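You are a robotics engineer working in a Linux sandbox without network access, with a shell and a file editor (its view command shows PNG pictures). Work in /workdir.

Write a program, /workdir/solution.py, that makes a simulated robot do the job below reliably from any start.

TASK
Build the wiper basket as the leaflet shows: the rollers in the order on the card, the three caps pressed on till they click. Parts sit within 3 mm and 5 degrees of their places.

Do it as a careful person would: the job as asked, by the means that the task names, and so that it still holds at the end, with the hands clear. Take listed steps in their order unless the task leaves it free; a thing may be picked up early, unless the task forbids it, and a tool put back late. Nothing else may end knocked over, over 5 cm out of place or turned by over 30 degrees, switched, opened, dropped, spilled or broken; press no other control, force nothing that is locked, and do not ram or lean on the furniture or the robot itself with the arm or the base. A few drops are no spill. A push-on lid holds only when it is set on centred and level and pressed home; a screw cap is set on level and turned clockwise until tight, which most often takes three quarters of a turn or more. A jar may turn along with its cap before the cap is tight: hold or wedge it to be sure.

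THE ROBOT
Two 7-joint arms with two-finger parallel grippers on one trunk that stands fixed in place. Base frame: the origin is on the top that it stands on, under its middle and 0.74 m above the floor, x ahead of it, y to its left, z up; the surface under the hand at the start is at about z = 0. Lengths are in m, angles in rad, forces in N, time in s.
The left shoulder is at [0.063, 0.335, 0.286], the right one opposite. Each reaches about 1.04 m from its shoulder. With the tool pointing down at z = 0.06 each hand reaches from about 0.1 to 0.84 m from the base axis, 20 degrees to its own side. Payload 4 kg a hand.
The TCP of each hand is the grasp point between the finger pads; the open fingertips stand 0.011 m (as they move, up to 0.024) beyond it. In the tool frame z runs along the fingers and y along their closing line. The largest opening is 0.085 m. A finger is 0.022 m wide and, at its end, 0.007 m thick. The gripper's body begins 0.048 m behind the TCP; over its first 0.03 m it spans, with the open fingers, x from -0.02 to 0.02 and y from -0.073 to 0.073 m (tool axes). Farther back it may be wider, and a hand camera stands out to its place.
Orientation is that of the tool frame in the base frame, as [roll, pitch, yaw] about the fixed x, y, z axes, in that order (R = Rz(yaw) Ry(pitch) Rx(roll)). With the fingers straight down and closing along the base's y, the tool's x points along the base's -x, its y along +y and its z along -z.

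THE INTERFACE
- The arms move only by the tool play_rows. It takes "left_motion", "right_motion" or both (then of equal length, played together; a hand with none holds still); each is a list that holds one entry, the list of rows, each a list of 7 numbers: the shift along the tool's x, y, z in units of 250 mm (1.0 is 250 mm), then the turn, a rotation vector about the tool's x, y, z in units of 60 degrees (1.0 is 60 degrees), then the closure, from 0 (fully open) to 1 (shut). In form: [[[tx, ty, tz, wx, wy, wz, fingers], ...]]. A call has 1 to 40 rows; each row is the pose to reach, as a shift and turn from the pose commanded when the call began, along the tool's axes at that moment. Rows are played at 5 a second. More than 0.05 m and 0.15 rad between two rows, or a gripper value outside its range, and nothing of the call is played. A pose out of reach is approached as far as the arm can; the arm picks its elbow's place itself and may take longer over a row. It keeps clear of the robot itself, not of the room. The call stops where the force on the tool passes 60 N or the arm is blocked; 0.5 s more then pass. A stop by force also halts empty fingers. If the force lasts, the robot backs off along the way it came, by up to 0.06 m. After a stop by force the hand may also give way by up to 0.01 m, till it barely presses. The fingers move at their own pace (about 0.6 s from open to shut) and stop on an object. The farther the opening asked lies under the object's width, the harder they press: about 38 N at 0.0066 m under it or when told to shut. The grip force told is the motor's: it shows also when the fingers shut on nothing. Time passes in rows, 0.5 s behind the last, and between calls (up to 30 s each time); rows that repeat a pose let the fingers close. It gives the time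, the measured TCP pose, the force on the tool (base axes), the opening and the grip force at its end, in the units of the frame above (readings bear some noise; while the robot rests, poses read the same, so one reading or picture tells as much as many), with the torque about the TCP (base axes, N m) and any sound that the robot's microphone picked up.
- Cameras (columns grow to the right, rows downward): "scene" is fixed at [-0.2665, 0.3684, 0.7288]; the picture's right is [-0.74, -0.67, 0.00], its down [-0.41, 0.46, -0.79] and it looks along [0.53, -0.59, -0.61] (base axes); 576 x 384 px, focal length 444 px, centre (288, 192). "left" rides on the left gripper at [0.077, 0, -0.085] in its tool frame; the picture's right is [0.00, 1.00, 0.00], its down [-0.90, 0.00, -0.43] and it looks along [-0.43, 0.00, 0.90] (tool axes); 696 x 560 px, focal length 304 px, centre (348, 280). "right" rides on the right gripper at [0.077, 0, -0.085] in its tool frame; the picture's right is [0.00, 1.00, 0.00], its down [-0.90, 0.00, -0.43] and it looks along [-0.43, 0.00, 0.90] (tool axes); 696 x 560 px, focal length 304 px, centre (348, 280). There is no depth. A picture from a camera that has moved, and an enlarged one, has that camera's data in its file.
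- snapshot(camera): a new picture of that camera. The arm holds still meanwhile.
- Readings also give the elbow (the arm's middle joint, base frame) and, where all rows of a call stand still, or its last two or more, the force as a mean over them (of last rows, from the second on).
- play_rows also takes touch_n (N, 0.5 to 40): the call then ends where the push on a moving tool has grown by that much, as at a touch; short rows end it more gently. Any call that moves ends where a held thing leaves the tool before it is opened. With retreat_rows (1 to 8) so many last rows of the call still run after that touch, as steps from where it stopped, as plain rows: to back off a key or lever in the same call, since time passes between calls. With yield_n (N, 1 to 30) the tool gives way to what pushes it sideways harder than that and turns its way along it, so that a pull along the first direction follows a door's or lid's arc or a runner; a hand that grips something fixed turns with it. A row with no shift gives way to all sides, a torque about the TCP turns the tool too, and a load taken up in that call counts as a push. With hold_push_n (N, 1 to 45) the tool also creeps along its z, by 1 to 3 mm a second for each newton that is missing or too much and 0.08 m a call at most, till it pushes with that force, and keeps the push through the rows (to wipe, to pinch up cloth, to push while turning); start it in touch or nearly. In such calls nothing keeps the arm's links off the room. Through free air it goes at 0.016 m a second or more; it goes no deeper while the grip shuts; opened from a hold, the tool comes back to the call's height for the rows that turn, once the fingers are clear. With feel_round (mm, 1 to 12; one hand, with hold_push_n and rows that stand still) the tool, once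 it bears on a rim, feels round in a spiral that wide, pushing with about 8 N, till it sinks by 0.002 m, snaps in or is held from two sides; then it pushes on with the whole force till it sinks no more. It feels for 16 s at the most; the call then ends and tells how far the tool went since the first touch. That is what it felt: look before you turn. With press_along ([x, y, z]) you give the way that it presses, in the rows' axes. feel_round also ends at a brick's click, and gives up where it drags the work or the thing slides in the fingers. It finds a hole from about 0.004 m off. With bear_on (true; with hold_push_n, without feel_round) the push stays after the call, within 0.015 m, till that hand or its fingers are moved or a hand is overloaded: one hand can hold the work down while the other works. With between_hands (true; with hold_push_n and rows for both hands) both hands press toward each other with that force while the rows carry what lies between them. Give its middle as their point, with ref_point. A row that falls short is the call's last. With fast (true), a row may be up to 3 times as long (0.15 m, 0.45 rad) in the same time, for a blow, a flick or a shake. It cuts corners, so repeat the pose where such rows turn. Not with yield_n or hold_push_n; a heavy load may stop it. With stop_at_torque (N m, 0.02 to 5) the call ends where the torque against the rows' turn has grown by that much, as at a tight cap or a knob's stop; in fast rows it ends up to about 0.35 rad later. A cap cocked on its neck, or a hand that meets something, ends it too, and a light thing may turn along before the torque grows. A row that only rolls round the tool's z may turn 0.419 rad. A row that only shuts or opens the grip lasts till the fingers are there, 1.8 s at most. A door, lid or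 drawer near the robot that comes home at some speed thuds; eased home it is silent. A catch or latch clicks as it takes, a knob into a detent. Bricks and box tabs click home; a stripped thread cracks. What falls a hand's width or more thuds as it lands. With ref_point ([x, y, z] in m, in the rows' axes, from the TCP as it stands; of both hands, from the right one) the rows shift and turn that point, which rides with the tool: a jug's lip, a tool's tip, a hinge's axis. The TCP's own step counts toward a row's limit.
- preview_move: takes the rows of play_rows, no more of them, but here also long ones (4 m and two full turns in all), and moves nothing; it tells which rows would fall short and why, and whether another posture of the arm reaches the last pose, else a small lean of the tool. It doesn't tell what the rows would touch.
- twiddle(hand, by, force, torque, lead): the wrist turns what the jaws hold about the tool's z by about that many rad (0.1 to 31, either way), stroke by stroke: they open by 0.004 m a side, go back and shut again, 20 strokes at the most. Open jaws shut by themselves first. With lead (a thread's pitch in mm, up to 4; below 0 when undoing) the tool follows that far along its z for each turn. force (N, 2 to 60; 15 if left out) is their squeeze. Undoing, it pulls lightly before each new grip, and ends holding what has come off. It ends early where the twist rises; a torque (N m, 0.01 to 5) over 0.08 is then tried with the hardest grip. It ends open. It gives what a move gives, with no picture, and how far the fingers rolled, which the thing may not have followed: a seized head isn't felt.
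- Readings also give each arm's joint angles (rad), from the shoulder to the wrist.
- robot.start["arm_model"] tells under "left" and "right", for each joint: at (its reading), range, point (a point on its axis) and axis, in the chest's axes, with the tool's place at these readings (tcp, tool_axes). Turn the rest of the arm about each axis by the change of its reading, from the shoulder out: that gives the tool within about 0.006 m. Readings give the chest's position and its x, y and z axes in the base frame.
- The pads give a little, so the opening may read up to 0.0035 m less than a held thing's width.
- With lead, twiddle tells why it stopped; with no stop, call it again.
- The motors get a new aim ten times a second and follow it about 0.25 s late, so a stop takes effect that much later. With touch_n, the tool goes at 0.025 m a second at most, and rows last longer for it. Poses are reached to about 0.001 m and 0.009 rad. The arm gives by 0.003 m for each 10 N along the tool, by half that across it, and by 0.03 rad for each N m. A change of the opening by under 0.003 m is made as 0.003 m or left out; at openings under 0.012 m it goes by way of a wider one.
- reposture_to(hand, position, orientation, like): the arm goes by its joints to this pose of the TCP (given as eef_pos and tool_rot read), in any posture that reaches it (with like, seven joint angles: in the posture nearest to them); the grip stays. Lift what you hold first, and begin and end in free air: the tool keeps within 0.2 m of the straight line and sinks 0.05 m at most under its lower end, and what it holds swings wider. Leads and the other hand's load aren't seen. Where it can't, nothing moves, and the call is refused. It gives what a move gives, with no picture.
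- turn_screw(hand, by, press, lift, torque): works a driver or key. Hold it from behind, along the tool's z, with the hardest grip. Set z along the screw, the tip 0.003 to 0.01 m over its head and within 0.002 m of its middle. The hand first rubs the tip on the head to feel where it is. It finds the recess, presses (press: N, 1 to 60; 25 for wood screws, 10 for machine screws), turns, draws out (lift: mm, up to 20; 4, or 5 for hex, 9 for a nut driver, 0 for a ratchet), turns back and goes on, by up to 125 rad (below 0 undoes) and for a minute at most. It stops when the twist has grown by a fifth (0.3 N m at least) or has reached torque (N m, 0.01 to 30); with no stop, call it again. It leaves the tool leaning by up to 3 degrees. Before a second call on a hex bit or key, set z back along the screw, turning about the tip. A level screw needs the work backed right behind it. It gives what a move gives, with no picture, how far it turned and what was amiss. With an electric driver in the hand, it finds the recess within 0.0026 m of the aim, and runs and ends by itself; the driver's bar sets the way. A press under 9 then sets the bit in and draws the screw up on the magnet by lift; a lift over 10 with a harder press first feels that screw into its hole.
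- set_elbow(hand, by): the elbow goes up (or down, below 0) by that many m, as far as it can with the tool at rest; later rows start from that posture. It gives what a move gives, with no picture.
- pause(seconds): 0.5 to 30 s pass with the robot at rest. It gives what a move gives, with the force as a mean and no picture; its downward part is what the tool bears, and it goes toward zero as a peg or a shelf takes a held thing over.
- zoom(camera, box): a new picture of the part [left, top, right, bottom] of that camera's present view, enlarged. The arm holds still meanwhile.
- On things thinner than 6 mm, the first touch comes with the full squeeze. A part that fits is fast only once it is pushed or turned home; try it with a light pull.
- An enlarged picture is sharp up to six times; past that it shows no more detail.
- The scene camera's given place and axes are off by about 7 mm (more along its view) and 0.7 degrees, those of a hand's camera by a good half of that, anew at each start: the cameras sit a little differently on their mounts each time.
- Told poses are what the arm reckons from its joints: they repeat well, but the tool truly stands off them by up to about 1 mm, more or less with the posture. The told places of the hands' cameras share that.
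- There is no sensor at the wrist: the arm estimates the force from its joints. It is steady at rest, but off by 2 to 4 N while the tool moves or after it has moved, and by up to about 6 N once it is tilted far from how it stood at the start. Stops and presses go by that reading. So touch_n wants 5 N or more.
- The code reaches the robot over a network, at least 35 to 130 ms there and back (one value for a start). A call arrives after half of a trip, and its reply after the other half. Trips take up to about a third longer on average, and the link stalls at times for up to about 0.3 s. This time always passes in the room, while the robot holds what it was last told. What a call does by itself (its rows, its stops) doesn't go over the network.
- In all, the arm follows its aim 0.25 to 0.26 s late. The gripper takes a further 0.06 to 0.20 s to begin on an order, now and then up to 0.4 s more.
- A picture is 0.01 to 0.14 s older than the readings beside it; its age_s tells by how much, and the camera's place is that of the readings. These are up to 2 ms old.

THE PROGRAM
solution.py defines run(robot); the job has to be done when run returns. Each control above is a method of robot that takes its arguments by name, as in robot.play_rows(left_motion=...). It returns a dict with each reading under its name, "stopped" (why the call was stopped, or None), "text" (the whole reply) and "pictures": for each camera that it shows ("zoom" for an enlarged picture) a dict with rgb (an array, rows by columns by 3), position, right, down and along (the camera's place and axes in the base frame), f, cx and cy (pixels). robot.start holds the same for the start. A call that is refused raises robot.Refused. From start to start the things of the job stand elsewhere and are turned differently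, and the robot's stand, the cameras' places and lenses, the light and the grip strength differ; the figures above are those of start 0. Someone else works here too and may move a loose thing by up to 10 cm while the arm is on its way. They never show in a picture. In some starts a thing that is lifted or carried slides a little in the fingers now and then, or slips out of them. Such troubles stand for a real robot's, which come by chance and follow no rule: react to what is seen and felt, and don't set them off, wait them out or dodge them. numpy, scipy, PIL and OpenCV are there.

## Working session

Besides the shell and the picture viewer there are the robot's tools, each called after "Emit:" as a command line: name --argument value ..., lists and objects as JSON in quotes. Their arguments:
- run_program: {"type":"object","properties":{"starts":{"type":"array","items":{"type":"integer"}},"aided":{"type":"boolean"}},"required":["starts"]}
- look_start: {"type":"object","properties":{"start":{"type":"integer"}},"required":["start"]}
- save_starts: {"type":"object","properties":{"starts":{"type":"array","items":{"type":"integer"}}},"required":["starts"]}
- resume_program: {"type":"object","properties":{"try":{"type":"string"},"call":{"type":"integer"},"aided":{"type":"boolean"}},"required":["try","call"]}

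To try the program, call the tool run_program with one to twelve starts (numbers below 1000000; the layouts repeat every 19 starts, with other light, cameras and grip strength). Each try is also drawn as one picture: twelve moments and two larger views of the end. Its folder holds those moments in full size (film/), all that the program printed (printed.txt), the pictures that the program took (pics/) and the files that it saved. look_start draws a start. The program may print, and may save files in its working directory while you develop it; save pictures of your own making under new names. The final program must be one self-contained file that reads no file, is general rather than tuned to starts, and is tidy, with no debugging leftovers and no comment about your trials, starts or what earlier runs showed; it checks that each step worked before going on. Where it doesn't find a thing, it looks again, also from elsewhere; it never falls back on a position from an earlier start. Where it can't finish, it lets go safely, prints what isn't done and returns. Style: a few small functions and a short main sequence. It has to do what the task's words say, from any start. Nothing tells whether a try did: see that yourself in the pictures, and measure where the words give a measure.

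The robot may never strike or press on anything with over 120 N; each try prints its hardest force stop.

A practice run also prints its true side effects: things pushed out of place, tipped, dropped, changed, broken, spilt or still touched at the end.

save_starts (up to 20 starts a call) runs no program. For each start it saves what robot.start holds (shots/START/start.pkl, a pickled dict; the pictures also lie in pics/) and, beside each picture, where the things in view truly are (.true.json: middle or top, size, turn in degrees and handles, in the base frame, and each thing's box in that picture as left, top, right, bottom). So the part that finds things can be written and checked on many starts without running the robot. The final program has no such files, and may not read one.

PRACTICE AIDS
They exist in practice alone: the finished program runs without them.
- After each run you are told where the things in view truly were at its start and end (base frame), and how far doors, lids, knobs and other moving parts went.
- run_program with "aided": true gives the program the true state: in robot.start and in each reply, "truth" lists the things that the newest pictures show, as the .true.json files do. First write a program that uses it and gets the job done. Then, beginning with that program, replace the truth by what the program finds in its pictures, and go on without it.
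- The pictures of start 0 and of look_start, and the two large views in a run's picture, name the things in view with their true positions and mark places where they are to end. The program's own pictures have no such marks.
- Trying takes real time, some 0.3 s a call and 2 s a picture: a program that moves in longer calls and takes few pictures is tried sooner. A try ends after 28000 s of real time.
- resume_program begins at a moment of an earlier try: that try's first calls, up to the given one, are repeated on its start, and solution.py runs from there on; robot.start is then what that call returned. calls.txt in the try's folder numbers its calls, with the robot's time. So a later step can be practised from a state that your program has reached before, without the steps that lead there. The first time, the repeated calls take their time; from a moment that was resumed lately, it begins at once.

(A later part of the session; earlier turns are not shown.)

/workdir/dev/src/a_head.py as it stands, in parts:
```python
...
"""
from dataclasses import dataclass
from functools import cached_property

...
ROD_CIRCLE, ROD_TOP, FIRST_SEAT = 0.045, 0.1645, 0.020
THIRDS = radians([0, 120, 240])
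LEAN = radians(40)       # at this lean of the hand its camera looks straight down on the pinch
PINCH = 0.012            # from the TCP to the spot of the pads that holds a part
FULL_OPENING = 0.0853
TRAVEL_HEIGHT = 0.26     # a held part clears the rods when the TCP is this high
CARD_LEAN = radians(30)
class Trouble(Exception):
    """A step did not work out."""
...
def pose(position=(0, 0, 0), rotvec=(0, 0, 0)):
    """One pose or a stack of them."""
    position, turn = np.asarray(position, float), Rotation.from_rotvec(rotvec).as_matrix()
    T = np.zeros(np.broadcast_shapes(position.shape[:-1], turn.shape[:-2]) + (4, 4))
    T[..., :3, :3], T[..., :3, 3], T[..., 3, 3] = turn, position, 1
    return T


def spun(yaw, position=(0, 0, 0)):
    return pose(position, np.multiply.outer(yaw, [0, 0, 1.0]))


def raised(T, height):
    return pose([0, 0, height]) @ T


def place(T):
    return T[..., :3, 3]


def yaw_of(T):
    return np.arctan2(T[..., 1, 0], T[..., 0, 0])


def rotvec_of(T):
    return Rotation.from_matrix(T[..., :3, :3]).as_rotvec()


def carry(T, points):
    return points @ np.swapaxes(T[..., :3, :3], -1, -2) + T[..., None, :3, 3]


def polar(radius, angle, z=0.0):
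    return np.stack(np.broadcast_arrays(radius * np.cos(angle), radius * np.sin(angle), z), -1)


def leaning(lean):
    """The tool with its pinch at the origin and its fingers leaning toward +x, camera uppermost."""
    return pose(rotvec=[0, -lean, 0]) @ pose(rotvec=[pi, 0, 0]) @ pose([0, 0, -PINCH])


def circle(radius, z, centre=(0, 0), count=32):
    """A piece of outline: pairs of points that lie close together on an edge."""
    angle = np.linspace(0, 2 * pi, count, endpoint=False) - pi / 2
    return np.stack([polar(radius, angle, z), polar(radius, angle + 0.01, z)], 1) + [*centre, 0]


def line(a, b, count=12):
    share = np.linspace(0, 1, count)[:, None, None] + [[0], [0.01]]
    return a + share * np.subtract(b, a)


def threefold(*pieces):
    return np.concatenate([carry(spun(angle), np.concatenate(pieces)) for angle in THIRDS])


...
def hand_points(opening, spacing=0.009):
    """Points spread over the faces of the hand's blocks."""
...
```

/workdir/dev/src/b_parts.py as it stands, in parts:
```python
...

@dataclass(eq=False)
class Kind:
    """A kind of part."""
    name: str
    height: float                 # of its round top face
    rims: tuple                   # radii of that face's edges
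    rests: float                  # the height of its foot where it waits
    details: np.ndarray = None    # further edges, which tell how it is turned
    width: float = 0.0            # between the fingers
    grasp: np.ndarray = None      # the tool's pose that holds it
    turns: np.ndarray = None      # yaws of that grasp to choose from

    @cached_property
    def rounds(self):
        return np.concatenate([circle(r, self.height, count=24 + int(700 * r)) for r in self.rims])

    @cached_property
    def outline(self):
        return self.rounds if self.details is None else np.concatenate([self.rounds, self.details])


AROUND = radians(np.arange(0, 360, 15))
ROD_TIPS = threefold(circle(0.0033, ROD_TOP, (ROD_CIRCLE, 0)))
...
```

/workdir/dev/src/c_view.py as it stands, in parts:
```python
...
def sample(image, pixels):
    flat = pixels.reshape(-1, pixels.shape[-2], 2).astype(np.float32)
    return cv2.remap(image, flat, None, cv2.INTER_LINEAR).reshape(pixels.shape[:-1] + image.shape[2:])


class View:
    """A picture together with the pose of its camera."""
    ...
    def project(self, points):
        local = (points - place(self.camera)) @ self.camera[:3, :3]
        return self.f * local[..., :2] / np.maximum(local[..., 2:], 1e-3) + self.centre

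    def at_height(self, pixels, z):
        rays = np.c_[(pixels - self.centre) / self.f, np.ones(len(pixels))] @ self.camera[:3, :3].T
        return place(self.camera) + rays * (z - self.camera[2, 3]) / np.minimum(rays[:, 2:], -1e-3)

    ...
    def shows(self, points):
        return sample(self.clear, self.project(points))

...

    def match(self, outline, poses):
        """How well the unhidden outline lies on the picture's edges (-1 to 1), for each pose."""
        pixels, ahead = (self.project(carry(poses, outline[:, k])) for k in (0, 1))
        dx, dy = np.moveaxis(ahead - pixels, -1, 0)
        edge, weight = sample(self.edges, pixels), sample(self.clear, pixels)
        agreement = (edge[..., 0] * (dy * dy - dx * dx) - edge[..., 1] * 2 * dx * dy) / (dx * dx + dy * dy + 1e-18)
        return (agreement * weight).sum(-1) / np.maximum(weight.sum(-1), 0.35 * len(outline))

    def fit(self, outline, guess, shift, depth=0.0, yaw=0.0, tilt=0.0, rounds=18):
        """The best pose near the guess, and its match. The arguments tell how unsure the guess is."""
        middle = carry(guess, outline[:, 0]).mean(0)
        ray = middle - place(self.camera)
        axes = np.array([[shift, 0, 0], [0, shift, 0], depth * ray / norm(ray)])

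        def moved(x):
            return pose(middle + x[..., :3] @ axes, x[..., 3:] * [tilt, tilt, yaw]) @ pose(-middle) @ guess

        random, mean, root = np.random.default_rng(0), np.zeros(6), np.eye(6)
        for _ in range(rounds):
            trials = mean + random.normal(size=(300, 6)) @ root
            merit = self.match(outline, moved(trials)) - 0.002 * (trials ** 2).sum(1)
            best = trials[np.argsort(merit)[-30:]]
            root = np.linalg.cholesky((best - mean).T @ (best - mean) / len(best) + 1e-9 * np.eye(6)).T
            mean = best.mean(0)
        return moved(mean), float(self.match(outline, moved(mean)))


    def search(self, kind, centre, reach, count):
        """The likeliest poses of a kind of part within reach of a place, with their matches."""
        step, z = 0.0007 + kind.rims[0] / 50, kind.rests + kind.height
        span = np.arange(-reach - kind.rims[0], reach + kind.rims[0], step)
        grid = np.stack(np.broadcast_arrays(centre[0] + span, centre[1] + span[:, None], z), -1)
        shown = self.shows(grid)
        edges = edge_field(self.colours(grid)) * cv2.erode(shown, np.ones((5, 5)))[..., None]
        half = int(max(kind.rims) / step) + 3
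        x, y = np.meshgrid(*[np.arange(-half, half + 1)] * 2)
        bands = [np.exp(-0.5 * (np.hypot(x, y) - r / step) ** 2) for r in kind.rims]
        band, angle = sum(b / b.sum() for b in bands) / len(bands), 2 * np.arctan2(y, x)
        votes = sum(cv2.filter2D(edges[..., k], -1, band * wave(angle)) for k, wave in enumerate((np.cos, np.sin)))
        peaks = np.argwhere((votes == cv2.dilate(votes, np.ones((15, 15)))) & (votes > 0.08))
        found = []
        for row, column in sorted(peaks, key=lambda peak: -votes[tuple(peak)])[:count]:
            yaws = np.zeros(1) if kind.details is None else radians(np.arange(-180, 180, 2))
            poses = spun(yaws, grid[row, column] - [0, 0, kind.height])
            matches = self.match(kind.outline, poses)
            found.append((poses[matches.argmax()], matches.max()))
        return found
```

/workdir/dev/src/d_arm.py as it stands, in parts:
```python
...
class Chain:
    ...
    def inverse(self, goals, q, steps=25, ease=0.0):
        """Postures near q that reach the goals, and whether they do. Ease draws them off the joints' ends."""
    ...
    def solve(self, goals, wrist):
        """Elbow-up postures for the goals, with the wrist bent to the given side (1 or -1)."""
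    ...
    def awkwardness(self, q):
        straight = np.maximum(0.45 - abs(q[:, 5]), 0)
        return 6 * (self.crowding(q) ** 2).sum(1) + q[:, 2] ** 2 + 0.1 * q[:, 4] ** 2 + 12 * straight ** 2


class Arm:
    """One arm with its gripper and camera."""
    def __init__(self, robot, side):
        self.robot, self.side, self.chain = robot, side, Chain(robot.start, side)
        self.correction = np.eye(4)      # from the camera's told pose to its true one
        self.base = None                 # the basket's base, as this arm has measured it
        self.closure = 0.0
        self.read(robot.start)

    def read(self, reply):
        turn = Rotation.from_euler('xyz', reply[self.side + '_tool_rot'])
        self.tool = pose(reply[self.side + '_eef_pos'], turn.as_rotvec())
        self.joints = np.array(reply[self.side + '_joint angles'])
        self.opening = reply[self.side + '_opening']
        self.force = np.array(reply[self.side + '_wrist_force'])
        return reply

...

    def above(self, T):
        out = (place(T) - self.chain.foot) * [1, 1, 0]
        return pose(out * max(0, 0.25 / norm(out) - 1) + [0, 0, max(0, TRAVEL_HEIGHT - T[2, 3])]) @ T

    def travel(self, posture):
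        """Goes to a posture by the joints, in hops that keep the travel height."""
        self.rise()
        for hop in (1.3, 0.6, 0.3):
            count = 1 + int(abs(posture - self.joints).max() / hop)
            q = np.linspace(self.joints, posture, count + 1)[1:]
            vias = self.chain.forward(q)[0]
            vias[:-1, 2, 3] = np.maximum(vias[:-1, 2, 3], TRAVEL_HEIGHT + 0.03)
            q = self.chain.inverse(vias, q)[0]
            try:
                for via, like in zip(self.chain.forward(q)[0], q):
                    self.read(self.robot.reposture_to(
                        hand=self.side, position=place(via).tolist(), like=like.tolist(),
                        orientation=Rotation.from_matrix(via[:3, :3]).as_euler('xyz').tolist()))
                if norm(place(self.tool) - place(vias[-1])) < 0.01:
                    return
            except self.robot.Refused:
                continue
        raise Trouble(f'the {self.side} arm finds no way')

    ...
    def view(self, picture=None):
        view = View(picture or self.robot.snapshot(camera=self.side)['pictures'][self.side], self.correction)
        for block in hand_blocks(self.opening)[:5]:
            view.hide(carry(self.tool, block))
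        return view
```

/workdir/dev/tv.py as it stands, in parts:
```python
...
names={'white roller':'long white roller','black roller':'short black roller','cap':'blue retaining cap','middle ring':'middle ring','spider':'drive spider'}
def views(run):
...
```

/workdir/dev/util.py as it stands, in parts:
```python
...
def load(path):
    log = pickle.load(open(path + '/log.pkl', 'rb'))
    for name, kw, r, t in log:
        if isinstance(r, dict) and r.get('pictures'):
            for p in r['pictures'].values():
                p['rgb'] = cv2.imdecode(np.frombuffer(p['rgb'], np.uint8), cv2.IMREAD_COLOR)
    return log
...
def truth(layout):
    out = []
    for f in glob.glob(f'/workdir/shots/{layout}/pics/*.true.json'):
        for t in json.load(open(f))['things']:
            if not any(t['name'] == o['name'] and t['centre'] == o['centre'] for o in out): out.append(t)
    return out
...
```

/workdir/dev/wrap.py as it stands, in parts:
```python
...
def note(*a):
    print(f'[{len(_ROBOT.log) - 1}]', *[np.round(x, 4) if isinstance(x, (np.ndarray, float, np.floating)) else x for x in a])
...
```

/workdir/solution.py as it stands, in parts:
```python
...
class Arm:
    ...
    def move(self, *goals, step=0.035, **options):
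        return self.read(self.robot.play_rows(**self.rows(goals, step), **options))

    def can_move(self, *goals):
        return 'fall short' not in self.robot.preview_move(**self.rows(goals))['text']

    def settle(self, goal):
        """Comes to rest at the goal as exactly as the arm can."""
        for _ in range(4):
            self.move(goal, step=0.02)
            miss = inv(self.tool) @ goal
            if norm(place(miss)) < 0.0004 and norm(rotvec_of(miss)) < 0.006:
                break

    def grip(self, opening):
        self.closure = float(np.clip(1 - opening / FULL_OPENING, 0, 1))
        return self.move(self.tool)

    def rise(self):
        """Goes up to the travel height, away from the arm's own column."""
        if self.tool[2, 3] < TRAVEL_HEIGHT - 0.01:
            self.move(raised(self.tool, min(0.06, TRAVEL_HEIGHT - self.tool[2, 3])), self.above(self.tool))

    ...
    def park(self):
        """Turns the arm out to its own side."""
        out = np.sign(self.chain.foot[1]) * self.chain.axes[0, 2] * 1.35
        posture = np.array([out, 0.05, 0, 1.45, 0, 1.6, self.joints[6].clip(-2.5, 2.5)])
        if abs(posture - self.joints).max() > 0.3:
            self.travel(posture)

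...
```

View /workdir/v/m.png

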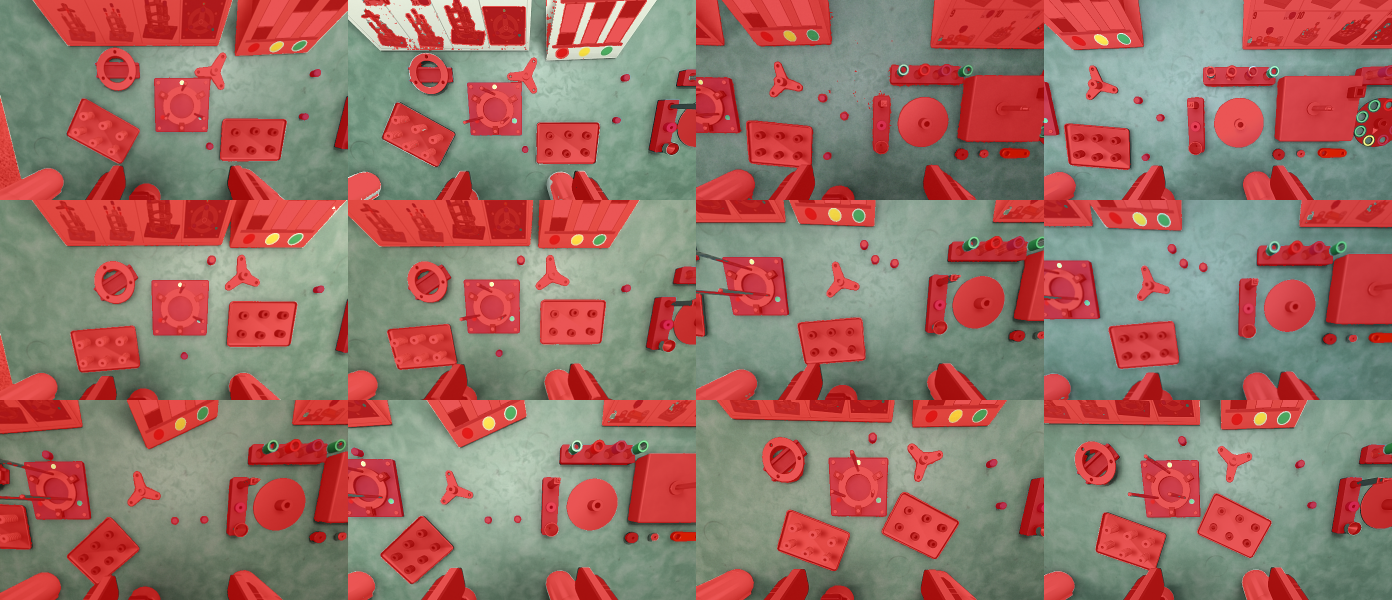

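```bash
cd /workdir/dev && python3 - <<'E'
s=open('src/c_view.py').read()
s=s.replace('''    def match(self, outline, poses):''','''    @cached_property
    def bare(self):
        """Where the picture shows the bare green table."""
        red, green, blue = np.moveaxis(cv2.GaussianBlur(self.rgb, (0, 0), 1), -1, 0)
        excess = (2 * green - red - blue) / (green + 20)
        usual = np.median(np.append(excess[excess > 0.07], 0.15))
        return cv2.erode((excess > 0.55 * usual) * self.clear, np.ones((3, 3)))

    def match(self, outline, poses):''')
s=s.replace('''        random, mean, root = np.random.default_rng(0), np.zeros(6), np.eye(6)
        for _ in range(rounds):
            trials = mean + random.normal(size=(300, 6)) @ root
            merit = self.match(outline, moved(trials)) - 0.002 * (trials ** 2).sum(1)
            best = trials[np.argsort(merit)[-30:]]
            root = np.linalg.cholesky((best - mean).T @ (best - mean) / len(best) + 1e-9 * np.eye(6)).T
            mean = best.mean(0)
''','''        random, mean = np.random.default_rng(0), np.zeros(6)
        trials = random.normal(size=(2000, 6))
        for _ in range(rounds):
            merit = self.match(outline, moved(trials)) - 0.002 * (trials ** 2).sum(1)
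            best = trials[np.argsort(merit)[-25:]]
            spread = (best - mean).T @ (best - mean) / len(best)
            mean = best.mean(0)
            trials = random.multivariate_normal(mean, spread, 250)
''').replace('rounds=18','rounds=16')
open('src/c_view.py','w').write(s)

s=open('src/b_parts.py').read()
i=s.index('@dataclass'); j=s.index('    @cached_property')
s=s[:i]+'''@dataclass(eq=False)
class Kind:
    """A kind of part."""
    name: str
    height: float                 # of its round top face
    rims: tuple                   # radii of that face's edges
    rests: float = 0.0            # the height of its foot where it waits
    details: np.ndarray = None    # further edges, which tell how it is turned
    bulk: tuple = ()              # upright cylinders (radius, height) that enclose it
    width: float = 0.0            # between the fingers
    grasps: np.ndarray = None     # poses of the tool that hold it

'''+s[j:]
i=s.index('AROUND =')
s=s[:i]+'''def grasps_around(height):
    return spun(AROUND, [0, 0, height]) @ leaning(LEAN)


ROD_TIPS = threefold(circle(0.0033, ROD_TOP, (ROD_CIRCLE, 0)))
PLATE = np.array([(x * 0.077, y * 0.079, 0.0135) for x, y in ((1, 1), (-1, 1), (-1, -1), (1, -1))])
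BASE = Kind('base', FIRST_SEAT, (0.0357, 0.0545), details=np.concatenate([
    *map(line, PLATE, np.roll(PLATE, 1, 0), [24] * 4), ROD_TIPS,
    *(circle(0.00465, 0.016, np.sign(corner[:2]) * [0.066, 0.068], 20) for corner in PLATE),
    threefold(circle(0.0065, 0.0135, (0.066, 0), 20), circle(0.00465, 0.028, (-0.063, 0), 20))]))
WHITE = Kind('white roller', 0.04, (0.0115, 0.005), 0.004, None, [(0.012, 0.04)], 0.024, grasps_around(0.037))
BLACK = Kind('black roller', 0.02, (0.0115, 0.005), 0.004, None, [(0.012, 0.02)], 0.024, grasps_around(0.0185))
CAP = Kind('cap', 0.017, (0.008,), 0.0, None, [(0.009, 0.017)], 0.018, grasps_around(0.0185))
RING = Kind('middle ring', 0.006, (0.03565, 0.05425), 0.012, threefold(circle(0.00505, 0.006, (ROD_CIRCLE, 0))),
            [(0.055, 0.006)], 0.0207,
            spun(np.repeat(THIRDS, 2)) @ spun(np.tile([pi / 2, -pi / 2], 3), [-0.0447, 0, 0.005]) @ leaning(0))
SPIDER = Kind('spider', 0.028, (0.01155, 0.0057), 0.0, threefold(
    circle(0.0052, 0.006, (ROD_CIRCLE, 0)), circle(0.0095, 0.006, (ROD_CIRCLE, 0))[:17],
    *(line((0.045, y * 0.0095, 0.006), (0.018, y * 0.0118, 0.006)) for y in (1, -1))),
    [(0.055, 0.006), (0.012, 0.028)], 0.024, grasps_around(0.025))

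COLUMNS = np.array([0.0595, 0, -0.0595])
SHEET = pose([0, 0, 0.028], [0, CARD_LEAN - pi / 2, 0])    # the card's face: x up from its middle dot, y to the left
CARD = carry(SHEET, np.concatenate([piece for y in COLUMNS for piece in (
    circle(0.014, 0, (0, y)), *(line((0.03, y + side, 0), (0.2, y + side, 0)) for side in (0.0187, -0.0187)))]))


@dataclass(eq=False)
class Part:
    kind: Kind
    pose: np.ndarray
    match: float = 0.0

    def gap(self, T):
        return norm((place(self.pose) - place(T))[:2])

    def posts(self):
        return [(*place(self.pose)[:2], radius, self.pose[2, 3] + height) for radius, height in self.kind.bulk]
'''
open('src/b_parts.py','w').write(s)
s=open('src/a_head.py').read()
s=s.replace("THIRDS = radians([0, 120, 240])\n","THIRDS, AROUND = radians([0, 120, 240]), radians(np.arange(0, 360, 15))\n")
open('src/a_head.py','w').write(s)

s=open('src/d_arm.py').read()
i=s.index('    def above(self'); j=s.index('    def travel(')
s=s[:i]+'''    def above(self, T):
        out = (place(T) - self.chain.foot) * [1, 1, 0]
        shift = out * np.maximum(0, 0.25 / norm(out, axis=-1, keepdims=True) - 1)
        shift[..., 2] = np.maximum(0, TRAVEL_HEIGHT - T[..., 2, 3])
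        return pose(shift) @ T

'''+s[j:]
s=s.replace('''        self.closure = 0.0
        self.read(robot.start)
''','''        self.closure = 0.0
        self.read(robot.start)
        self.mount = inv(self.tool) @ View(robot.start['pictures'][side]).told
''')
open('src/d_arm.py','w').write(s)
E
cat > src/e_bench.py <<'E'


# ---------------------------------------------------------------- the bench

class Bench:
    """What is known of the table, and where a hand has room on it."""

    def __init__(self):
        self.base = None
        self.sheets = np.inf             # the x at which the card and the leaflet begin
        self.views, self.loose, self.built = [], [], []

    def posts(self, spare):
        """Upright cylinders (x, y, radius, top) round all that is in a hand's way."""
        posts = [(0, 0, 0.09, 1.0), (0.063, 0.335, 0.055, 0.36), (0.063, -0.335, 0.055, 0.36)]
        if self.base is not None:
            posts += [(x, y, 0.004, ROD_TOP) for x, y, _ in carry(self.base, polar(ROD_CIRCLE, THIRDS))]
            posts += [(x, y, 0.012, 0.028) for x, y, _ in carry(self.base, polar(0.063, THIRDS + pi))]
            posts += [(*place(self.base)[:2], 0.077, FIRST_SEAT)]
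        posts += [post for part in self.loose + self.built for post in part.posts()]
        return np.array([post for post in posts if spare is None or norm(post[:2] - place(spare)[:2]) > 0.008])

    def hazard(self, points, spare=None):
        """A cost for each set of hand points: for nearing known things, and for leaving the room seen to be free."""
        points = points.astype(np.float32)
        x, y, z = np.moveaxis(points, -1, 0)
        room = np.full(len(points), 1.0)
        for px, py, radius, top in self.posts(spare):
            room = np.minimum(room, np.maximum(np.hypot(x - px, y - py) - radius, z - top).min(1))
        in_sheets = np.minimum(x - self.sheets - z * np.tan(CARD_LEAN), 0.29 - z).max(1)
        cost = 6 * np.clip(1 - room / 0.015, 0, 3) ** 2 + 30 * (room < 0.001) + 150 * np.maximum(in_sheets + 0.015, 0)
        if self.views:
            free = np.max([sample(view.bare, view.project(points)) for view in self.views], 0)
            cost += ((1 - free) * (0.01 * (z < 0.13) + 0.04 * (z < 0.05) + 0.1 * (z < 0.015))).sum(1)
        return cost


def plans(arm, bench, goals, opening=FULL_OPENING, spare=None):
    """Ways to come down on one of the tool poses, the best first: (cost, index of the pose, posture above it)."""
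    tops, lows = arm.above(goals), raised(goals, np.float64(0))
    lows[:, 2, 3] = np.minimum(lows[:, 2, 3] + 0.07, tops[:, 2, 3])
    path, points = [tops, (tops + lows) / 2, lows, goals], hand_points(opening)
    postures, works = arm.chain.solve(np.tile(tops, (2, 1, 1)), np.repeat([1, -1], len(goals)))
    q, strain = postures, 0
    for stage in path:
        q, reached = arm.chain.inverse(np.tile(stage, (2, 1, 1)), q, 10)
        works, strain = works & reached, np.maximum(strain, arm.chain.awkwardness(q))
    hazard = np.max([bench.hazard(carry(stage, points), spare) for stage in path[1::2]], 0)
    cost = strain + np.tile(hazard, 2) + 0.3 * abs(postures - arm.joints).max(1)
    return [(cost[k], k % len(goals), postures[k]) for k in np.argsort(cost) if works[k]]
E
cat > t2.py <<'E'
from tv import *
import time
bases=pickle.load(open('bases.pkl','rb'))
class R: pass
KN={v:k for k,v in names.items()}; KK={k.name:k for k in (WHITE,BLACK,CAP,RING,SPIDER)}
def fmt(p): return '%4.1f'%min(p[0][0],99) if p else '  - '
done=set()
for L in range(19):
    r=R(); r.start=pickle.load(open(f'../shots/{L}/start.pkl','rb'))
    arms=[Arm(r,s) for s in ('left','right')]
    b=np.round((bases[L]-[.01,.03,0])/.05)*.05+[.01,.03,0]; b[2]=0
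    key=tuple(b.round(3))
    if key in done: continue
    done.add(key)
    bench=Bench(); bench.base=pose(b); bench.sheets=b[0]+.137
    rods=spun(THIRDS)@pose([ROD_CIRCLE,0,0])
    for a in arms:
        a.joints=np.array([0,.6,0,1.5,0,1,0]); row=[]; t=time.time()
        for z in (.056,.105,.17):
            bench.built=[Part(WHITE,bench.base@raised(x,.04 if z<.1 else .106)) for x in rods]+([Part(RING,raised(bench.base,.08))] if z>.1 else [])
            for rod in rods:
                seat=pose(place(bench.base@rod)); p=plans(a,bench,seat@grasps_around(z),.034,seat)
                row.append(fmt(p)+('@%3d'%(p[0][1]*15) if p else '    '))
            row.append('|')
        bench.built=[Part(WHITE,bench.base@raised(x,.04)) for x in rods]
        for k in (0,1):
            row.append(fmt(plans(a,bench,raised(bench.base,.08)@RING.grasps[k::2],.03,bench.base)))
        print(L,key[:2],a.side[0],' '.join(row),'%.1fs'%(time.time()-t))
E
python3 t2.py
```

```text
0 (np.float64(0.31), np.float64(-0.12)) l  0.7@225  0.7@ 15  0.7@  0 |  3.9@240  3.9@ 15  3.9@  0 |  0.6@345  0.7@240  0.6@255 |  1.4  1.5 1.4s
0 (np.float64(0.31), np.float64(-0.12)) r  0.9@120  1.0@300  1.3@135 |  4.0@120  4.0@315  4.3@135 |  0.7@315  0.7@135  0.8@300 |  1.5  1.5 1.3s
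1 (np.float64(0.31), np.float64(-0.07)) l  0.7@225  0.7@225  0.7@ 15 |  3.9@240  3.9@225  3.9@ 15 |  0.7@255  0.7@240  0.7@240 |  1.4  1.5 1.4s
1 (np.float64(0.31), np.float64(-0.07)) r  0.8@135  0.8@315  1.1@135 |  4.0@120  4.0@315  4.1@135 |  0.7@120  0.7@135  0.8@135 |  1.6  1.4 1.4s
2 (np.float64(0.31), np.float64(0.38)) l  1.1@135  1.3@240  1.4@135 |  4.2@105  4.4@255  4.5@135 |  0.8@105  1.0@120  1.0@255 |  1.9  2.0 1.5s
2 (np.float64(0.31), np.float64(0.38)) r  0.4@105 38.4@ 90  0.5@120 |  3.6@105 36.5@ 90  3.7@105 |  0.4@ 90  0.4@105  0.4@105 |   -    -  1.4s
5 (np.float64(0.36), np.float64(0.23)) l  0.9@255  1.2@225  1.1@ 75 |  4.0@255  4.3@240  4.1@ 75 |  0.7@ 60  0.8@255  0.8@240 |  1.4  1.5 1.5s
5 (np.float64(0.36), np.float64(0.23)) r  0.6@120  0.6@ 15  0.6@  0 |  3.8@105  3.8@ 15  3.8@  0 |  0.5@ 30  0.5@ 30  0.6@ 30 |  1.5  1.5 1.4s
8 (np.float64(0.31), np.float64(0.48)) l  1.0@120  1.2@270  1.4@135 |  4.0@120  4.2@300  4.4@135 |  0.7@300  0.8@135  0.9@285 |  1.6  1.7 1.4s
8 (np.float64(0.31), np.float64(0.48)) r  1.5@105 37.7@ 90  0.4@105 |  4.7@105 36.2@ 90  3.6@105 |  0.4@ 90  0.4@ 90  0.4@105 |   -    -  1.4s
9 (np.float64(0.36), np.float64(-0.07)) l  0.7@240  0.7@240  0.7@ 15 |  3.9@240  3.9@225  3.9@ 15 |  0.6@  0  0.7@240  0.6@255 |  1.4  1.4 1.2s
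9 (np.float64(0.36), np.float64(-0.07)) r  0.7@120  0.7@315  0.9@135 |  3.9@120  4.0@330  4.0@120 |  0.7@330  0.7@120  0.7@120 |  1.4  1.3 1.4s
16 (np.float64(0.36), np.float64(0.33)) l  0.9@105  1.2@240  1.2@120 |  4.1@105  4.3@270  4.3@ 90 |  0.7@ 90  0.8@105  0.8@ 90 |  1.5  1.5 1.5s
16 (np.float64(0.36), np.float64(0.33)) r  0.5@105 37.9@ 30  0.5@120 |  3.7@105  5.7@ 30  3.7@105 |  0.4@ 90  0.4@ 90  0.5@ 90 |   -    -  1.4s
17 (np.float64(0.36), np.float64(0.43)) l  0.9@105  1.1@285  1.2@135 |  4.0@105  4.1@285  4.3@120 |  0.7@300  0.8@120  0.8@105 |  1.5  1.4 1.5s
17 (np.float64(0.36), np.float64(0.43)) r  0.5@105 37.7@ 90  0.4@105 |  3.7@105 36.2@ 90  3.6@105 |  0.3@ 90  0.4@ 90  0.4@ 90 |   -    -  1.4s
```

```bash
cd /workdir/dev && cat > t2.py <<'E'
from tv import *
bases=pickle.load(open('bases.pkl','rb'))
class R: pass
KN={v:k for k,v in names.items()}; KK={k.name:k for k in (WHITE,BLACK,CAP,RING,SPIDER)}
def fmt(p): return '%.1f@%d'%(min(p[0][0],99),p[0][1]*15) if p else '-'
for L in range(19):
    r=R(); r.start=pickle.load(open(f'../shots/{L}/start.pkl','rb'))
    arms=[Arm(r,s) for s in ('left','right')]
    b=np.round((bases[L]-[.01,.03,0])/.05)*.05+[.01,.03,0]; b[2]=0
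    bench=Bench(); bench.base=pose(b); bench.sheets=b[0]+.137
    bench.loose=[Part(KK[KN[t['name']]],pose([*t['centre'][:2],t['foot_top_z'][0]])) for t in truth(L) if t['name'] in KN]
    if b[1]<.1: arms=arms[::-1]
    row=[]
    for a in arms: a.joints=np.array([0,.6,0,1.5,0,1,0])
    for part in bench.loose:
        p=plans(arms[0],bench,part.pose@part.kind.grasps,part.kind.width+.01,part.pose)
        if not p or p[0][0]>3:
            row.append('%s(%.3f,%.3f) %s / %s'%(part.kind.name[:3],*place(part.pose)[:2],fmt(p),fmt(plans(arms[1],bench,part.pose@part.kind.grasps,part.kind.width+.01,part.pose))))
    print(L,arms[0].side,'; '.join(row))
E
python3 t2.py
```

```text
0 right 
1 right 
2 left 
3 right cap(0.440,-0.205) 5.1@285 / 3.8@15
4 right cap(0.521,-0.514) 15.5@0 / -
5 left 
6 left cap(0.455,0.244) 17.3@195 / 38.2@345
7 right 
8 left 
9 right 
10 left cap(0.454,0.094) 5.5@0 / 4.9@0
11 left cap(0.069,0.409) 5.4@270 / 84.5@135; cap(0.436,0.447) 4.7@75 / 3.8@75
12 right 
13 right cap(0.492,-0.507) 3.8@0 / -
14 left 
15 left 
16 left 
17 left 
18 right 
```

```bash
cd /workdir/dev && python3 - <<'E'
s=open('src/e_bench.py').read()
i=s.index('        in_sheets ='); j=s.index('def plans(')
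s=s[:i]+'''        cost = 6 * np.clip(1 - room / 0.015, 0, 3) ** 2 + 30 * (room < 0.001)
        foot = np.stack([x + 0.015 - z * np.tan(CARD_LEAN), y, 0 * z], -1)
        in_sheets = (foot[..., 0] > self.sheets) * (z < 0.29) * self.unseen(foot)
        low = (0.01 * (z < 0.13) + 0.04 * (z < 0.05) + 0.1 * (z < 0.015)) * self.unseen(points)
        return cost + (0.05 * in_sheets + low).sum(1)

    def unseen(self, points):
        """1 for the points behind which no view has shown the bare table."""
        return 1 - np.max([sample(view.bare, view.project(points)) for view in self.views], 0) if self.views else 0

    def notice(self, view, centre, reach, kinds=(RING, SPIDER, WHITE, BLACK, CAP)):
        """Takes note of the loose parts that a view shows."""
        for kind in kinds:
            for part in view.search(kind, centre, reach):
                covers = [(self.base, 0.085)] + [(other.pose, 0.06) for other in self.loose
                                                 if other.kind in (RING, SPIDER) and other.kind is not kind]
                if (part.gap(self.base) < 0.6 and all(part.gap(T) > radius for T, radius in covers)
                        and looks_right(view, part)):
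                    self.loose = [other for other in self.loose if other.gap(part.pose) > 0.015] + [part]


def looks_right(view, part):
    """Whether a part's outline and colour agree with the picture."""
    kind = part.kind
    if kind.details is not None:
        return part.match > 0.45
    core, face, rim, beside = (view.colours(carry(part.pose, polar(radius, AROUND, kind.height)))
                               for radius in (0.002, 0.0065, 0.008, 0.017))
    if kind is CAP:
        blue = np.percentile(np.r_[face, rim] @ [-1, 0, 1], 70)
        return part.match > 0.55 and blue > 30 + max(0, np.median(beside @ [-1, 0, 1])) and core.mean() > 0.8 * face.mean()
    red, green, blue = np.median(rim, 0)
    grey = abs(2 * green - red - blue) < 30 and abs(red - blue) < 45
    return part.match > 0.5 and grey and (green > 208) == (kind is WHITE)


'''+s[j:]
s=s.replace("tops, lows = arm.above(goals), raised(goals, np.float64(0))","tops, lows = arm.above(goals), goals.copy()")
open('src/e_bench.py','w').write(s)

s=open('src/c_view.py').read()
s=s.replace('''    def search(self, kind, centre, reach, count):
        """The likeliest poses of a kind of part within reach of a place, with their matches."""''','''    def search(self, kind, centre, reach):
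        """What may be parts of a kind within reach of a place."""''')
i=s.index('        found = []')
s=s[:i]+'''        for row, column in sorted(peaks, key=lambda peak: -votes[tuple(peak)])[:30]:
            yaws = np.zeros(1) if kind.details is None else radians(np.arange(-180, 180, 2))
            poses = spun(yaws, grid[row, column] - [0, 0, kind.height])
            matches = self.match(kind.outline, poses)
            if kind.details is None:
                yield Part(kind, poses[0], matches[0])
            elif matches.max() > 0.3:
                yield Part(kind, *self.fit(kind.outline, poses[matches.argmax()], 0.002, 0.008, 0.03))
'''
open('src/c_view.py','w').write(s)
E
cat > src/f_look.py <<'E'


# ---------------------------------------------------------------- looking

def go_above(arm, bench, goals, opening=FULL_OPENING, spare=None):
    """Travels to above the best of the tool poses and returns its index."""
    for cost, index, posture in plans(arm, bench, goals, opening, spare)[:4]:
        note('plan', cost, index, posture)
        arm.travel(posture)
        low = raised(goals[index], min(0.07, arm.tool[2, 3] - goals[index][2, 3]))
        if arm.can_move(low, goals[index]):
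            return index
    raise Trouble('out of reach')


def look(arm, bench, target, lean, distance, yaws=AROUND):
    """A view from about that distance, with the target in its middle."""
    tools = spun(yaws) @ leaning(radians(lean))
    cameras = tools @ arm.mount
    go_above(arm, bench, arm.above(pose(target - place(cameras) - distance * cameras[:, :3, 2]) @ tools))
    return arm.view()


def base_in(view, centre, reach):
    found = max(view.search(BASE, centre, reach), key=lambda part: part.match, default=None)
    return found.pose if found and found.match > 0.45 else None


def find_base(arms, bench):
    for arm in arms:
        if (base := base_in(arm.view(arm.robot.start['pictures'][arm.side]), place(arm.tool), 0.5)) is not None:
            return base
    for arm in arms:
        arm.park()
    for arm in arms:
        for share in (0.3, 1.3):
            target = arm.chain.foot * share + [0.25, 0, 0]
            if (base := base_in(look(arm, bench, target, 13, 0.46), target, 0.4)) is not None:
                return base
        arm.park()
    raise Trouble('the base is nowhere to be seen')


def dot_order(colours):
    """The indices of the red, the yellow and the green one among three colours."""
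    likeness = colours @ np.array([[1, -1, 0], [0.5, 0.5, -1], [-1, 1, 0]]).T
    return max(permutations(range(3)), key=lambda order: likeness[order, range(3)].sum())


def calibrate(arm, bench):
    """Measures the base and the camera's true mounting from several sides. Returns the rods: red, yellow, green."""
    sights = []
    for heading, lean, aside in ((-75, 40, 0.05), (-45, 13, -0.05), (0, 13, 0.06), (0, 40, -0.06),
                                 (45, 13, 0.05), (75, 40, -0.05)):
        try:
            target = place(bench.base) + polar(aside, radians(heading + 90), 0.05)
            view = look(arm, bench, target, lean, 0.33, radians(heading + np.arange(-20, 21, 10)))
        except Trouble:
            continue
        if (base := base_in(view, place(bench.base), 0.04)) is not None:
            base, match = view.fit(BASE.outline, base, 0.001, 0.003, 0.01, 0.015, rounds=30)
            note('base', place(base), rotvec_of(base), match)
            sights.append((view, view.project(carry(base, BASE.outline[:, 0]))))
    if len(sights) < 4:
        raise Trouble('the base could not be measured')

    def misfit(x):
        arm.correction, bench.base = pose(x[:3], x[3:6]), spun(x[6], [*x[7:], 0])
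        for view, _ in sights:
            view.camera = view.told @ arm.correction
        return np.ravel([view.project(carry(bench.base, BASE.outline[:, 0])) - pixels for view, pixels in sights])

    guess = np.r_[np.zeros(6), yaw_of(bench.base), place(bench.base)[:2]]
    x = least_squares(misfit, guess, loss='soft_l1', f_scale=0.3, x_scale=0.001).x
    note('calibration', x, misfit(x).reshape(len(sights), -1).std(1))
    bench.views += [view for view, _ in sights]
    dots = carry(bench.base, polar(0.066, THIRDS, 0.0135))
    order = dot_order(np.median([view.colours(dots) for view, _ in sights], 0))
    return [bench.base @ pose(polar(ROD_CIRCLE, THIRDS[k])) for k in order]


def card_in(view):
    """The card's pose, found from its yellow dot."""
    red, green, blue = np.moveaxis(cv2.GaussianBlur(view.rgb, (0, 0), 1), -1, 0)
    _, _, sizes, middles = cv2.connectedComponentsWithStats((np.minimum(red, green) - blue > 60).astype(np.uint8))
    spots = view.at_height(middles[1:][sizes[1:, cv2.CC_STAT_AREA] > 30], SHEET[2, 3]) * [1, 1, 0]
    for spot in spots[:20]:
        poses = (spun(radians(np.arange(-60, 61, 2)), spot)[:, None] @ pose(np.outer(COLUMNS, [0, 1, 0]))).reshape(-1, 4, 4)
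        matches = view.match(CARD, poses)
        if matches.max() > 0.3:
            card, match = view.fit(CARD, poses[matches.argmax()], 0.003, 0.006, 0.03, 0.02)
            note('card', place(card), yaw_of(card), match)
            if match > 0.5:
                return card


def read_card(arm, bench):
    """The rollers from the bottom up for the red, the yellow and the green rod."""
    card = next((card for view in bench.views[::-1] if (card := card_in(view)) is not None), None)
    heights = np.array([0, 0.039, 0.098, 0.139, 0.199])
    cells = carry(SHEET, np.stack(np.broadcast_arrays(heights, COLUMNS[:, None], 0), -1))
    for aside in (-0.25, 0.0, 0.25, -0.5, 0.5):
        target = place(bench.base) + [0.25, aside, 0.1] if card is None else place(card @ pose([0.06, aside / 5, 0.1]))
        view = look(arm, bench, target, 40, 0.35, radians(np.arange(-45, 46, 15)))
        if (card := card_in(view)) is None or view.shows(carry(card, cells)).min() < 1:
            continue
        colours = view.colours(carry(card, cells))
        tiers = colours[dot_order(colours[:, 0]), 1:].mean(2).reshape(3, 2, 2)
        note('cells', tiers.ravel().round())
        if (tiers.min(2) < 0.6 * tiers.max(2)).all():
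            bench.sheets = min(carry(card, np.array([[-0.016, 0.1, 0], [-0.016, -0.1, 0]]))[:, 0])
            return np.where(tiers < tiers.mean(2, keepdims=True), BLACK, WHITE).reshape(3, 4)
    raise Trouble('the card could not be read')


def survey(arm, bench, offset, yaws=AROUND):
    """Looks down on a place beside the base and takes note of what lies there."""
    view = look(arm, bench, place(bench.base) + [*offset, 0], 13, 0.46, yaws)
    bench.views.append(view)
    bench.notice(view, place(view.camera), 0.3)
    note('loose', [(p.kind.name[:3], *place(p.pose).round(3).tolist(), round(float(p.match), 2)) for p in bench.loose])


def nearest_loose(arm, bench, kind):
    """A loose part of that kind; the table is searched if none is known."""
    for offset in [(x, y) for x in (-0.05, -0.2, 0.1) for y in (0, -0.25, 0.25, -0.5)] + [None]:
        known = [part for part in bench.loose if part.kind is kind]
        if known:
            return min(known, key=lambda part: part.gap(bench.base))
        if offset:
            with suppress(Trouble):
                survey(arm, bench, offset)
    raise Trouble(f'no {kind.name} is to be seen')
E
cat > src/g_job.py <<'E'


# ---------------------------------------------------------------- handling

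def confirm(arm, bench, part, shift):
    """Measures a loose part anew. If it is gone, it is forgotten and looked for nearby."""
    view, kind = arm.view(), part.kind
    turned = kind.details is not None
    part.pose, part.match = view.fit(kind.outline, part.pose, shift, 0.003 * turned, 0.03 * turned)
    note('confirm', kind.name, place(part.pose), yaw_of(part.pose), part.match)
    if not looks_right(view, part):
        bench.loose.remove(part)
        bench.notice(view, place(part.pose), 0.15)
        raise Trouble(f'the {kind.name} is not where it was')


def holds(arm, kind):
    return abs(arm.opening - kind.width + 0.001) < 0.003


def pick(arm, bench, kind):
    """Picks up a part of that kind and returns its pose in the tool frame."""
    part, gape = nearest_loose(arm, bench, kind), kind.width + (0.006 if kind is RING else 0.011)
    grasp = kind.grasps[go_above(arm, bench, part.pose @ kind.grasps, gape, part.pose)]
    confirm(arm, bench, part, 0.003)
    arm.grip(gape)
    arm.move(raised(part.pose @ grasp, 0.07))
    confirm(arm, bench, part, 0.0015)
    arm.settle(raised(part.pose @ grasp, 0.035))
    if arm.move(part.pose @ grasp, touch_n=10)['stopped']:
        raise Trouble(f'something is in the way of the {kind.name}')
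    arm.grip(0)
    hold = inv(arm.tool) @ part.pose
    note('gripped', arm.opening, arm.force, place(inv(part.pose @ grasp) @ arm.tool))
    bench.loose.remove(part)
    arm.rise()
    if not holds(arm, kind):
        raise Trouble(f'the {kind.name} is not in the hand')
    return hold


def aim(arm, bench, kind, hold, entry):
    """Hovers beside the rods and sees both the part and them. Returns the hold and the entry as measured."""
    goal = raised(entry, 0.012) @ inv(hold)
    back = goal[:3, 0] * [1, 1, 0]
    arm.move(pose(-0.025 * back / norm(back)) @ goal)
    view, turned = arm.view(), kind.details is not None
    outline = kind.outline if turned or kind is CAP else np.concatenate([kind.outline, circle(0.00455, 0.001)])
    held, match = view.fit(outline, arm.tool @ hold, 0.001, 0.002, 0.02 * turned, 0.02 * (kind is not CAP), rounds=25)
    base, seen = view.fit(ROD_TIPS, bench.base, 0.0006)
    whole, seen2 = view.fit(BASE.outline, bench.base, 0.0006)
    change = inv(arm.tool @ hold) @ held
    note('aim', match, 1000 * place(change), np.degrees(rotvec_of(change)), 'tips', seen, 1000 * (place(base) - place(bench.base))[:2], seen2, 1000 * (place(whole) - place(bench.base))[:2], arm.opening)
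    return inv(arm.tool) @ held, base @ inv(bench.base) @ entry


def put(arm, bench, kind, hold, seat):
    """Threads the held part onto its rod or rods, lowers it to its seat and lets go."""
    seats = seat @ spun(AROUND if kind.details is None else THIRDS)
    short = max(0, 0.055 - (seat @ inv(hold) @ pose([0, 0, PINCH]))[2, 3])
    seat = seats[go_above(arm, bench, raised(seats, short) @ inv(hold), kind.width + 0.008, seat)]
    hold, entry = aim(arm, bench, kind, hold, raised(seat, ROD_TOP - seat[2, 3]))
    arm.settle(raised(entry, 0.003) @ inv(hold))
    before = arm.force
    reply = arm.move(raised(entry, seat[2, 3] - ROD_TOP + short - 0.003) @ inv(hold), touch_n=8)
    note('lowered', 1000 * (place(arm.tool @ hold) - place(seat)), short, arm.force - before)
    arm.grip(kind.width + 0.008)
    arm.rise()
    arm.grip(FULL_OPENING)
    view = arm.view()
    found, match = view.fit(kind.outline, seat, 0.0007)
    note('seated', match, 1000 * (place(found) - place(seat)))
    bench.built.append(Part(kind, seat))


def press(arm, bench, rod):
    top = raised(rod, 0.169)
    goals = top @ spun(AROUND, [0, 0, 0.0245 - PINCH]) @ leaning(0)
    arm.grip(0)
    goal = goals[go_above(arm, bench, goals, 0.0, rod)]
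    arm.settle(raised(goal, 0.02))
    before = arm.force
    arm.move(raised(goal, -0.003), touch_n=6)
    note('touch', 1000 * (place(arm.tool) - place(goal)), arm.force - before)
    for force in (15, 25, 35, 45):
        reply = arm.move(arm.tool, hold_push_n=force)
        note('press', force, 1000 * (place(arm.tool) - place(goal)), arm.force - before, reply.get('heard'), reply['text'][:300])
    arm.move(raised(goal, 0.01))
    arm.move(raised(goal, -0.003), touch_n=6)
    note('touch', 1000 * (place(arm.tool) - place(goal)), arm.force - before)
    arm.rise()
    arm.grip(FULL_OPENING)


def steps(rods, order, base):
    """The parts and their seats, in the leaflet's order."""
    def tier(first, foot):
        for level in (0, 1):
            for rod, rollers in zip(rods, order):
                yield rollers[first + level], raised(rod, foot + level * rollers[first].height)

    return [*tier(0, FIRST_SEAT), (RING, raised(base, 0.080)), *tier(2, 0.086), (SPIDER, raised(base, 0.146)),
            *((CAP, raised(rod, 0.152)) for rod in rods)]


def run(robot):
    arms, bench = [Arm(robot, side) for side in ('left', 'right')], Bench()
    bench.base = find_base(arms, bench)
    arm, idle = sorted(arms, key=lambda arm: norm(arm.chain.foot - place(bench.base)))
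    idle.park()
    rods = calibrate(arm, bench)
    for aside in (0.27, 0, -0.3):
        survey(arm, bench, (-0.08, aside), radians(np.arange(-30, 31, 15)))
    order = read_card(arm, bench)
    note([[k.name[0] for k in r] for r in order], [place(r).round(3) for r in rods])
    for kind, seat in steps(rods, order, bench.base):
        for attempt in range(3):
            try:
                put(arm, bench, kind, pick(arm, bench, kind), seat)
                break
            except Trouble as trouble:
                note('TROUBLE', trouble)
                arm.rise()
                arm.grip(FULL_OPENING)
        if kind is CAP:
            press(arm, bench, raised(seat, -0.152))
    arm.park()
E
sed -i 's/^from dataclasses import dataclass/from contextlib import suppress\nfrom dataclasses import dataclass/; s/^from functools import cached_property/from functools import cached_property\nfrom itertools import permutations/' src/a_head.py
cat > build.sh <<'E'
#!/bin/sh
cd /workdir/dev && cat src/*.py wrap.py > ../solution.py && python3 -m py_compile ../solution.py && wc -l ../solution.py
E
chmod +x build.sh; ./build.sh; python3 -m pyflakes ../solution.py 2>&1 | head
```

```text
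807 ../solution.py
python3.13: No module named pyflakes
```

Emit:
run_program --starts '[0]'

```text
start 0: the program ran to its end; ended at 748 s after 504 calls; force stops 4, the hardest at 80 N; side effects: fc holder2 was pushed out of place; fc table was pushed out of place; wb card is still touched; picture: runs/007_start0/film.png
truly, at the start (base frame, m): short black roller middle [0.177, -0.286, 0.014], turned -90.0 degrees; long white roller middle [0.236, 0.189, 0.024], turned -121.0 degrees; long white roller middle [0.203, 0.143, 0.024], turned -121.0 degrees; short black roller middle [0.173, -0.342, 0.014], turned -90.0 degrees; long white roller middle [0.177, 0.091, 0.024], turned -121.0 degrees; short black roller middle [0.177, -0.401, 0.014], turned -90.0 degrees; long white roller middle [0.281, 0.16, 0.024], turned -121.0 degrees; short black roller middle [0.231, -0.287, 0.014], turned -90.0 degrees; short black roller middle [0.235, -0.346, 0.014], turned -90.0 degrees; long white roller middle [0.254, 0.108, 0.024], turned -121.0 degrees; long white roller middle [0.223, 0.062, 0.024], turned -121.0 degrees; short black roller middle [0.232, -0.401, 0.014], turned -90.0 degrees; middle ring middle [0.41, 0.065, 0.015], turned -90.0 degrees; drive spider middle [0.406, -0.201, 0.014], turned 1.0 degrees; blue retaining cap middle [0.186, -0.21, 0.009], turned -67.0 degrees; blue retaining cap middle [0.401, -0.501, 0.009], turned 0.0 degrees
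truly, at the end (base frame, m): long white roller middle [0.355, -0.121, 0.106], turned 134.0 degrees; long white roller middle [0.288, -0.081, 0.106], turned -166.0 degrees; short black roller middle [0.156, -0.341, 0.014], turned -117.0 degrees; long white roller middle [0.288, -0.082, 0.06], turned 179.0 degrees; long white roller middle [0.281, 0.16, 0.024], turned -121.0 degrees; short black roller middle [0.288, -0.081, 0.03], turned -38.0 degrees; long white roller middle [0.287, -0.159, 0.04], turned 13.0 degrees; short black roller middle [0.176, -0.419, 0.014], turned -118.0 degrees; middle ring middle [0.31, -0.12, 0.083], turned 150.0 degrees; drive spider middle [0.304, -0.112, 0.139], turned 30.0 degrees; blue retaining cap middle [0.287, -0.081, 0.162], turned -22.0 degrees; roller order card middle [0.341, -0.181, 0.174], turned -121.0 degrees; roller tray middle [0.178, -0.352, 0.006], turned -118.0 degrees; ring rest middle [0.408, 0.066, 0.006], turned -89.0 degrees; leaflet middle [0.586, -0.016, 0.133], turned -87.0 degrees; roller tray middle [0.229, 0.126, 0.006], turned -121.0 degrees
rist_force: [1.4, 1.3, 0.7]
left_mean force: [1.37, 1.28, 0.72]
left_moment: [-0.18, 0.46, 0.0]
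left_opening: 0.0853
left_gripper_force: 0.1
left_joint angles: [-1.258, 0.047, 0.096, 1.45, -0.003, 1.604, 2.4
[480] press 35 [ -5.5254   1.5212 -28.8   ] [-10.9   3.6  10.7] None t: 716.5
left_eef_pos: [0.1376, 0.6681, 0.4196]
left_tool_rot: [-3.117, 0.031, -1.134]
left_wrist_force: [1.4, 1.2, 0.8]
left_mean force: [1.36, 1.31, 0.73]
left_moment: [-0.17, 0.47, 0.01]
left_opening: 0.0853
left_gripper_force: 0.0
left_joint angles: [-1.258, 0.047, 0.096, 1.45, -0.003, 1.604, 2.
[481] press 45 [ -3.1254   0.9212 -41.7   ] [-5.5  2.4  7.2] None t: 717.5
left_eef_pos: [0.1376, 0.6681, 0.4196]
left_tool_rot: [-3.117, 0.031, -1.134]
left_wrist_force: [1.4, 1.3, 0.8]
left_mean force: [1.35, 1.32, 0.74]
left_moment: [-0.18, 0.47, 0.0]
left_opening: 0.0853
left_gripper_force: 0.0
left_joint angles: [-1.258, 0.047, 0.096, 1.45, -0.003, 1.604, 2.4
[483] touch [-1.2254 -0.6788 -2.5   ] [0.2 0.4 0.6]
[485] plan 0.7262 12 [-0.1984  0.4639  0.2433  1.6696  0.1778  1.6585 -2.732 ]
[488] confirm cap [ 0.2725 -0.4939  0.    ] 0.0 0.2709
[488] TROUBLE the cap is not where it was
[489] plan 0.7006 17 [ 0.0719  0.3422 -0.0001  1.8576  0.6851  1.2866 -2.2208]
[492] confirm cap [ 0.4069 -0.4929  0.    ] 0.0 0.2721
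[492] TROUBLE the cap is not where it was
[493] plan 1.4534 11 [-0.5477  0.3859  0.1947  1.7936  0.2349  1.5994 -2.7214]
[496] confirm cap [ 0.1459 -0.4977  0.    ] 0.0 0.6826
  [498] play_rows 737.8  stopped in row 2 (right hand): the force on the tool passed its limit at 80 N (the readings are from after the stop); the commanded pose is now the measured one
[499] confirm cap [ 0.1422 -0.4987  0.    ] 0.0 0.1934
[499] TROUBLE the cap is not where it was
[501] plan 0.4646 17 [ 0.641   0.0029 -0.0007  2.0191  0.      1.1197 -2.4732]
Traceback (most recent call last):
  File "solution.py", line 801, in run
    try: _run(r)
         ~~~~^^^
  File "solution.py", line 774, in run
    press(arm, bench, raised(seat, -0.152))
    ~~~~~^^^^^^^^^^^^^^^^^^^^^^^^^^^^^^^^^^
  File "solution.py", line 728, in press
    goal = goals[go_above(arm, bench, goals, 0.0, rod)]
                 ~~~~~~~~^^^^^^^^^^^^^^^^^^^^^^^^^^^^^
  File "solution.py", line 524, in go_above
    arm.travel(posture)
    ~~~~~~~~~~^^^^^^^^^
  File "solution.py", line 423, in travel
    raise Trouble(f'the {self.side} arm finds no way')
<run_path>.Trouble: the right arm finds no way
real 2080 in calls 2022 pics 73
```

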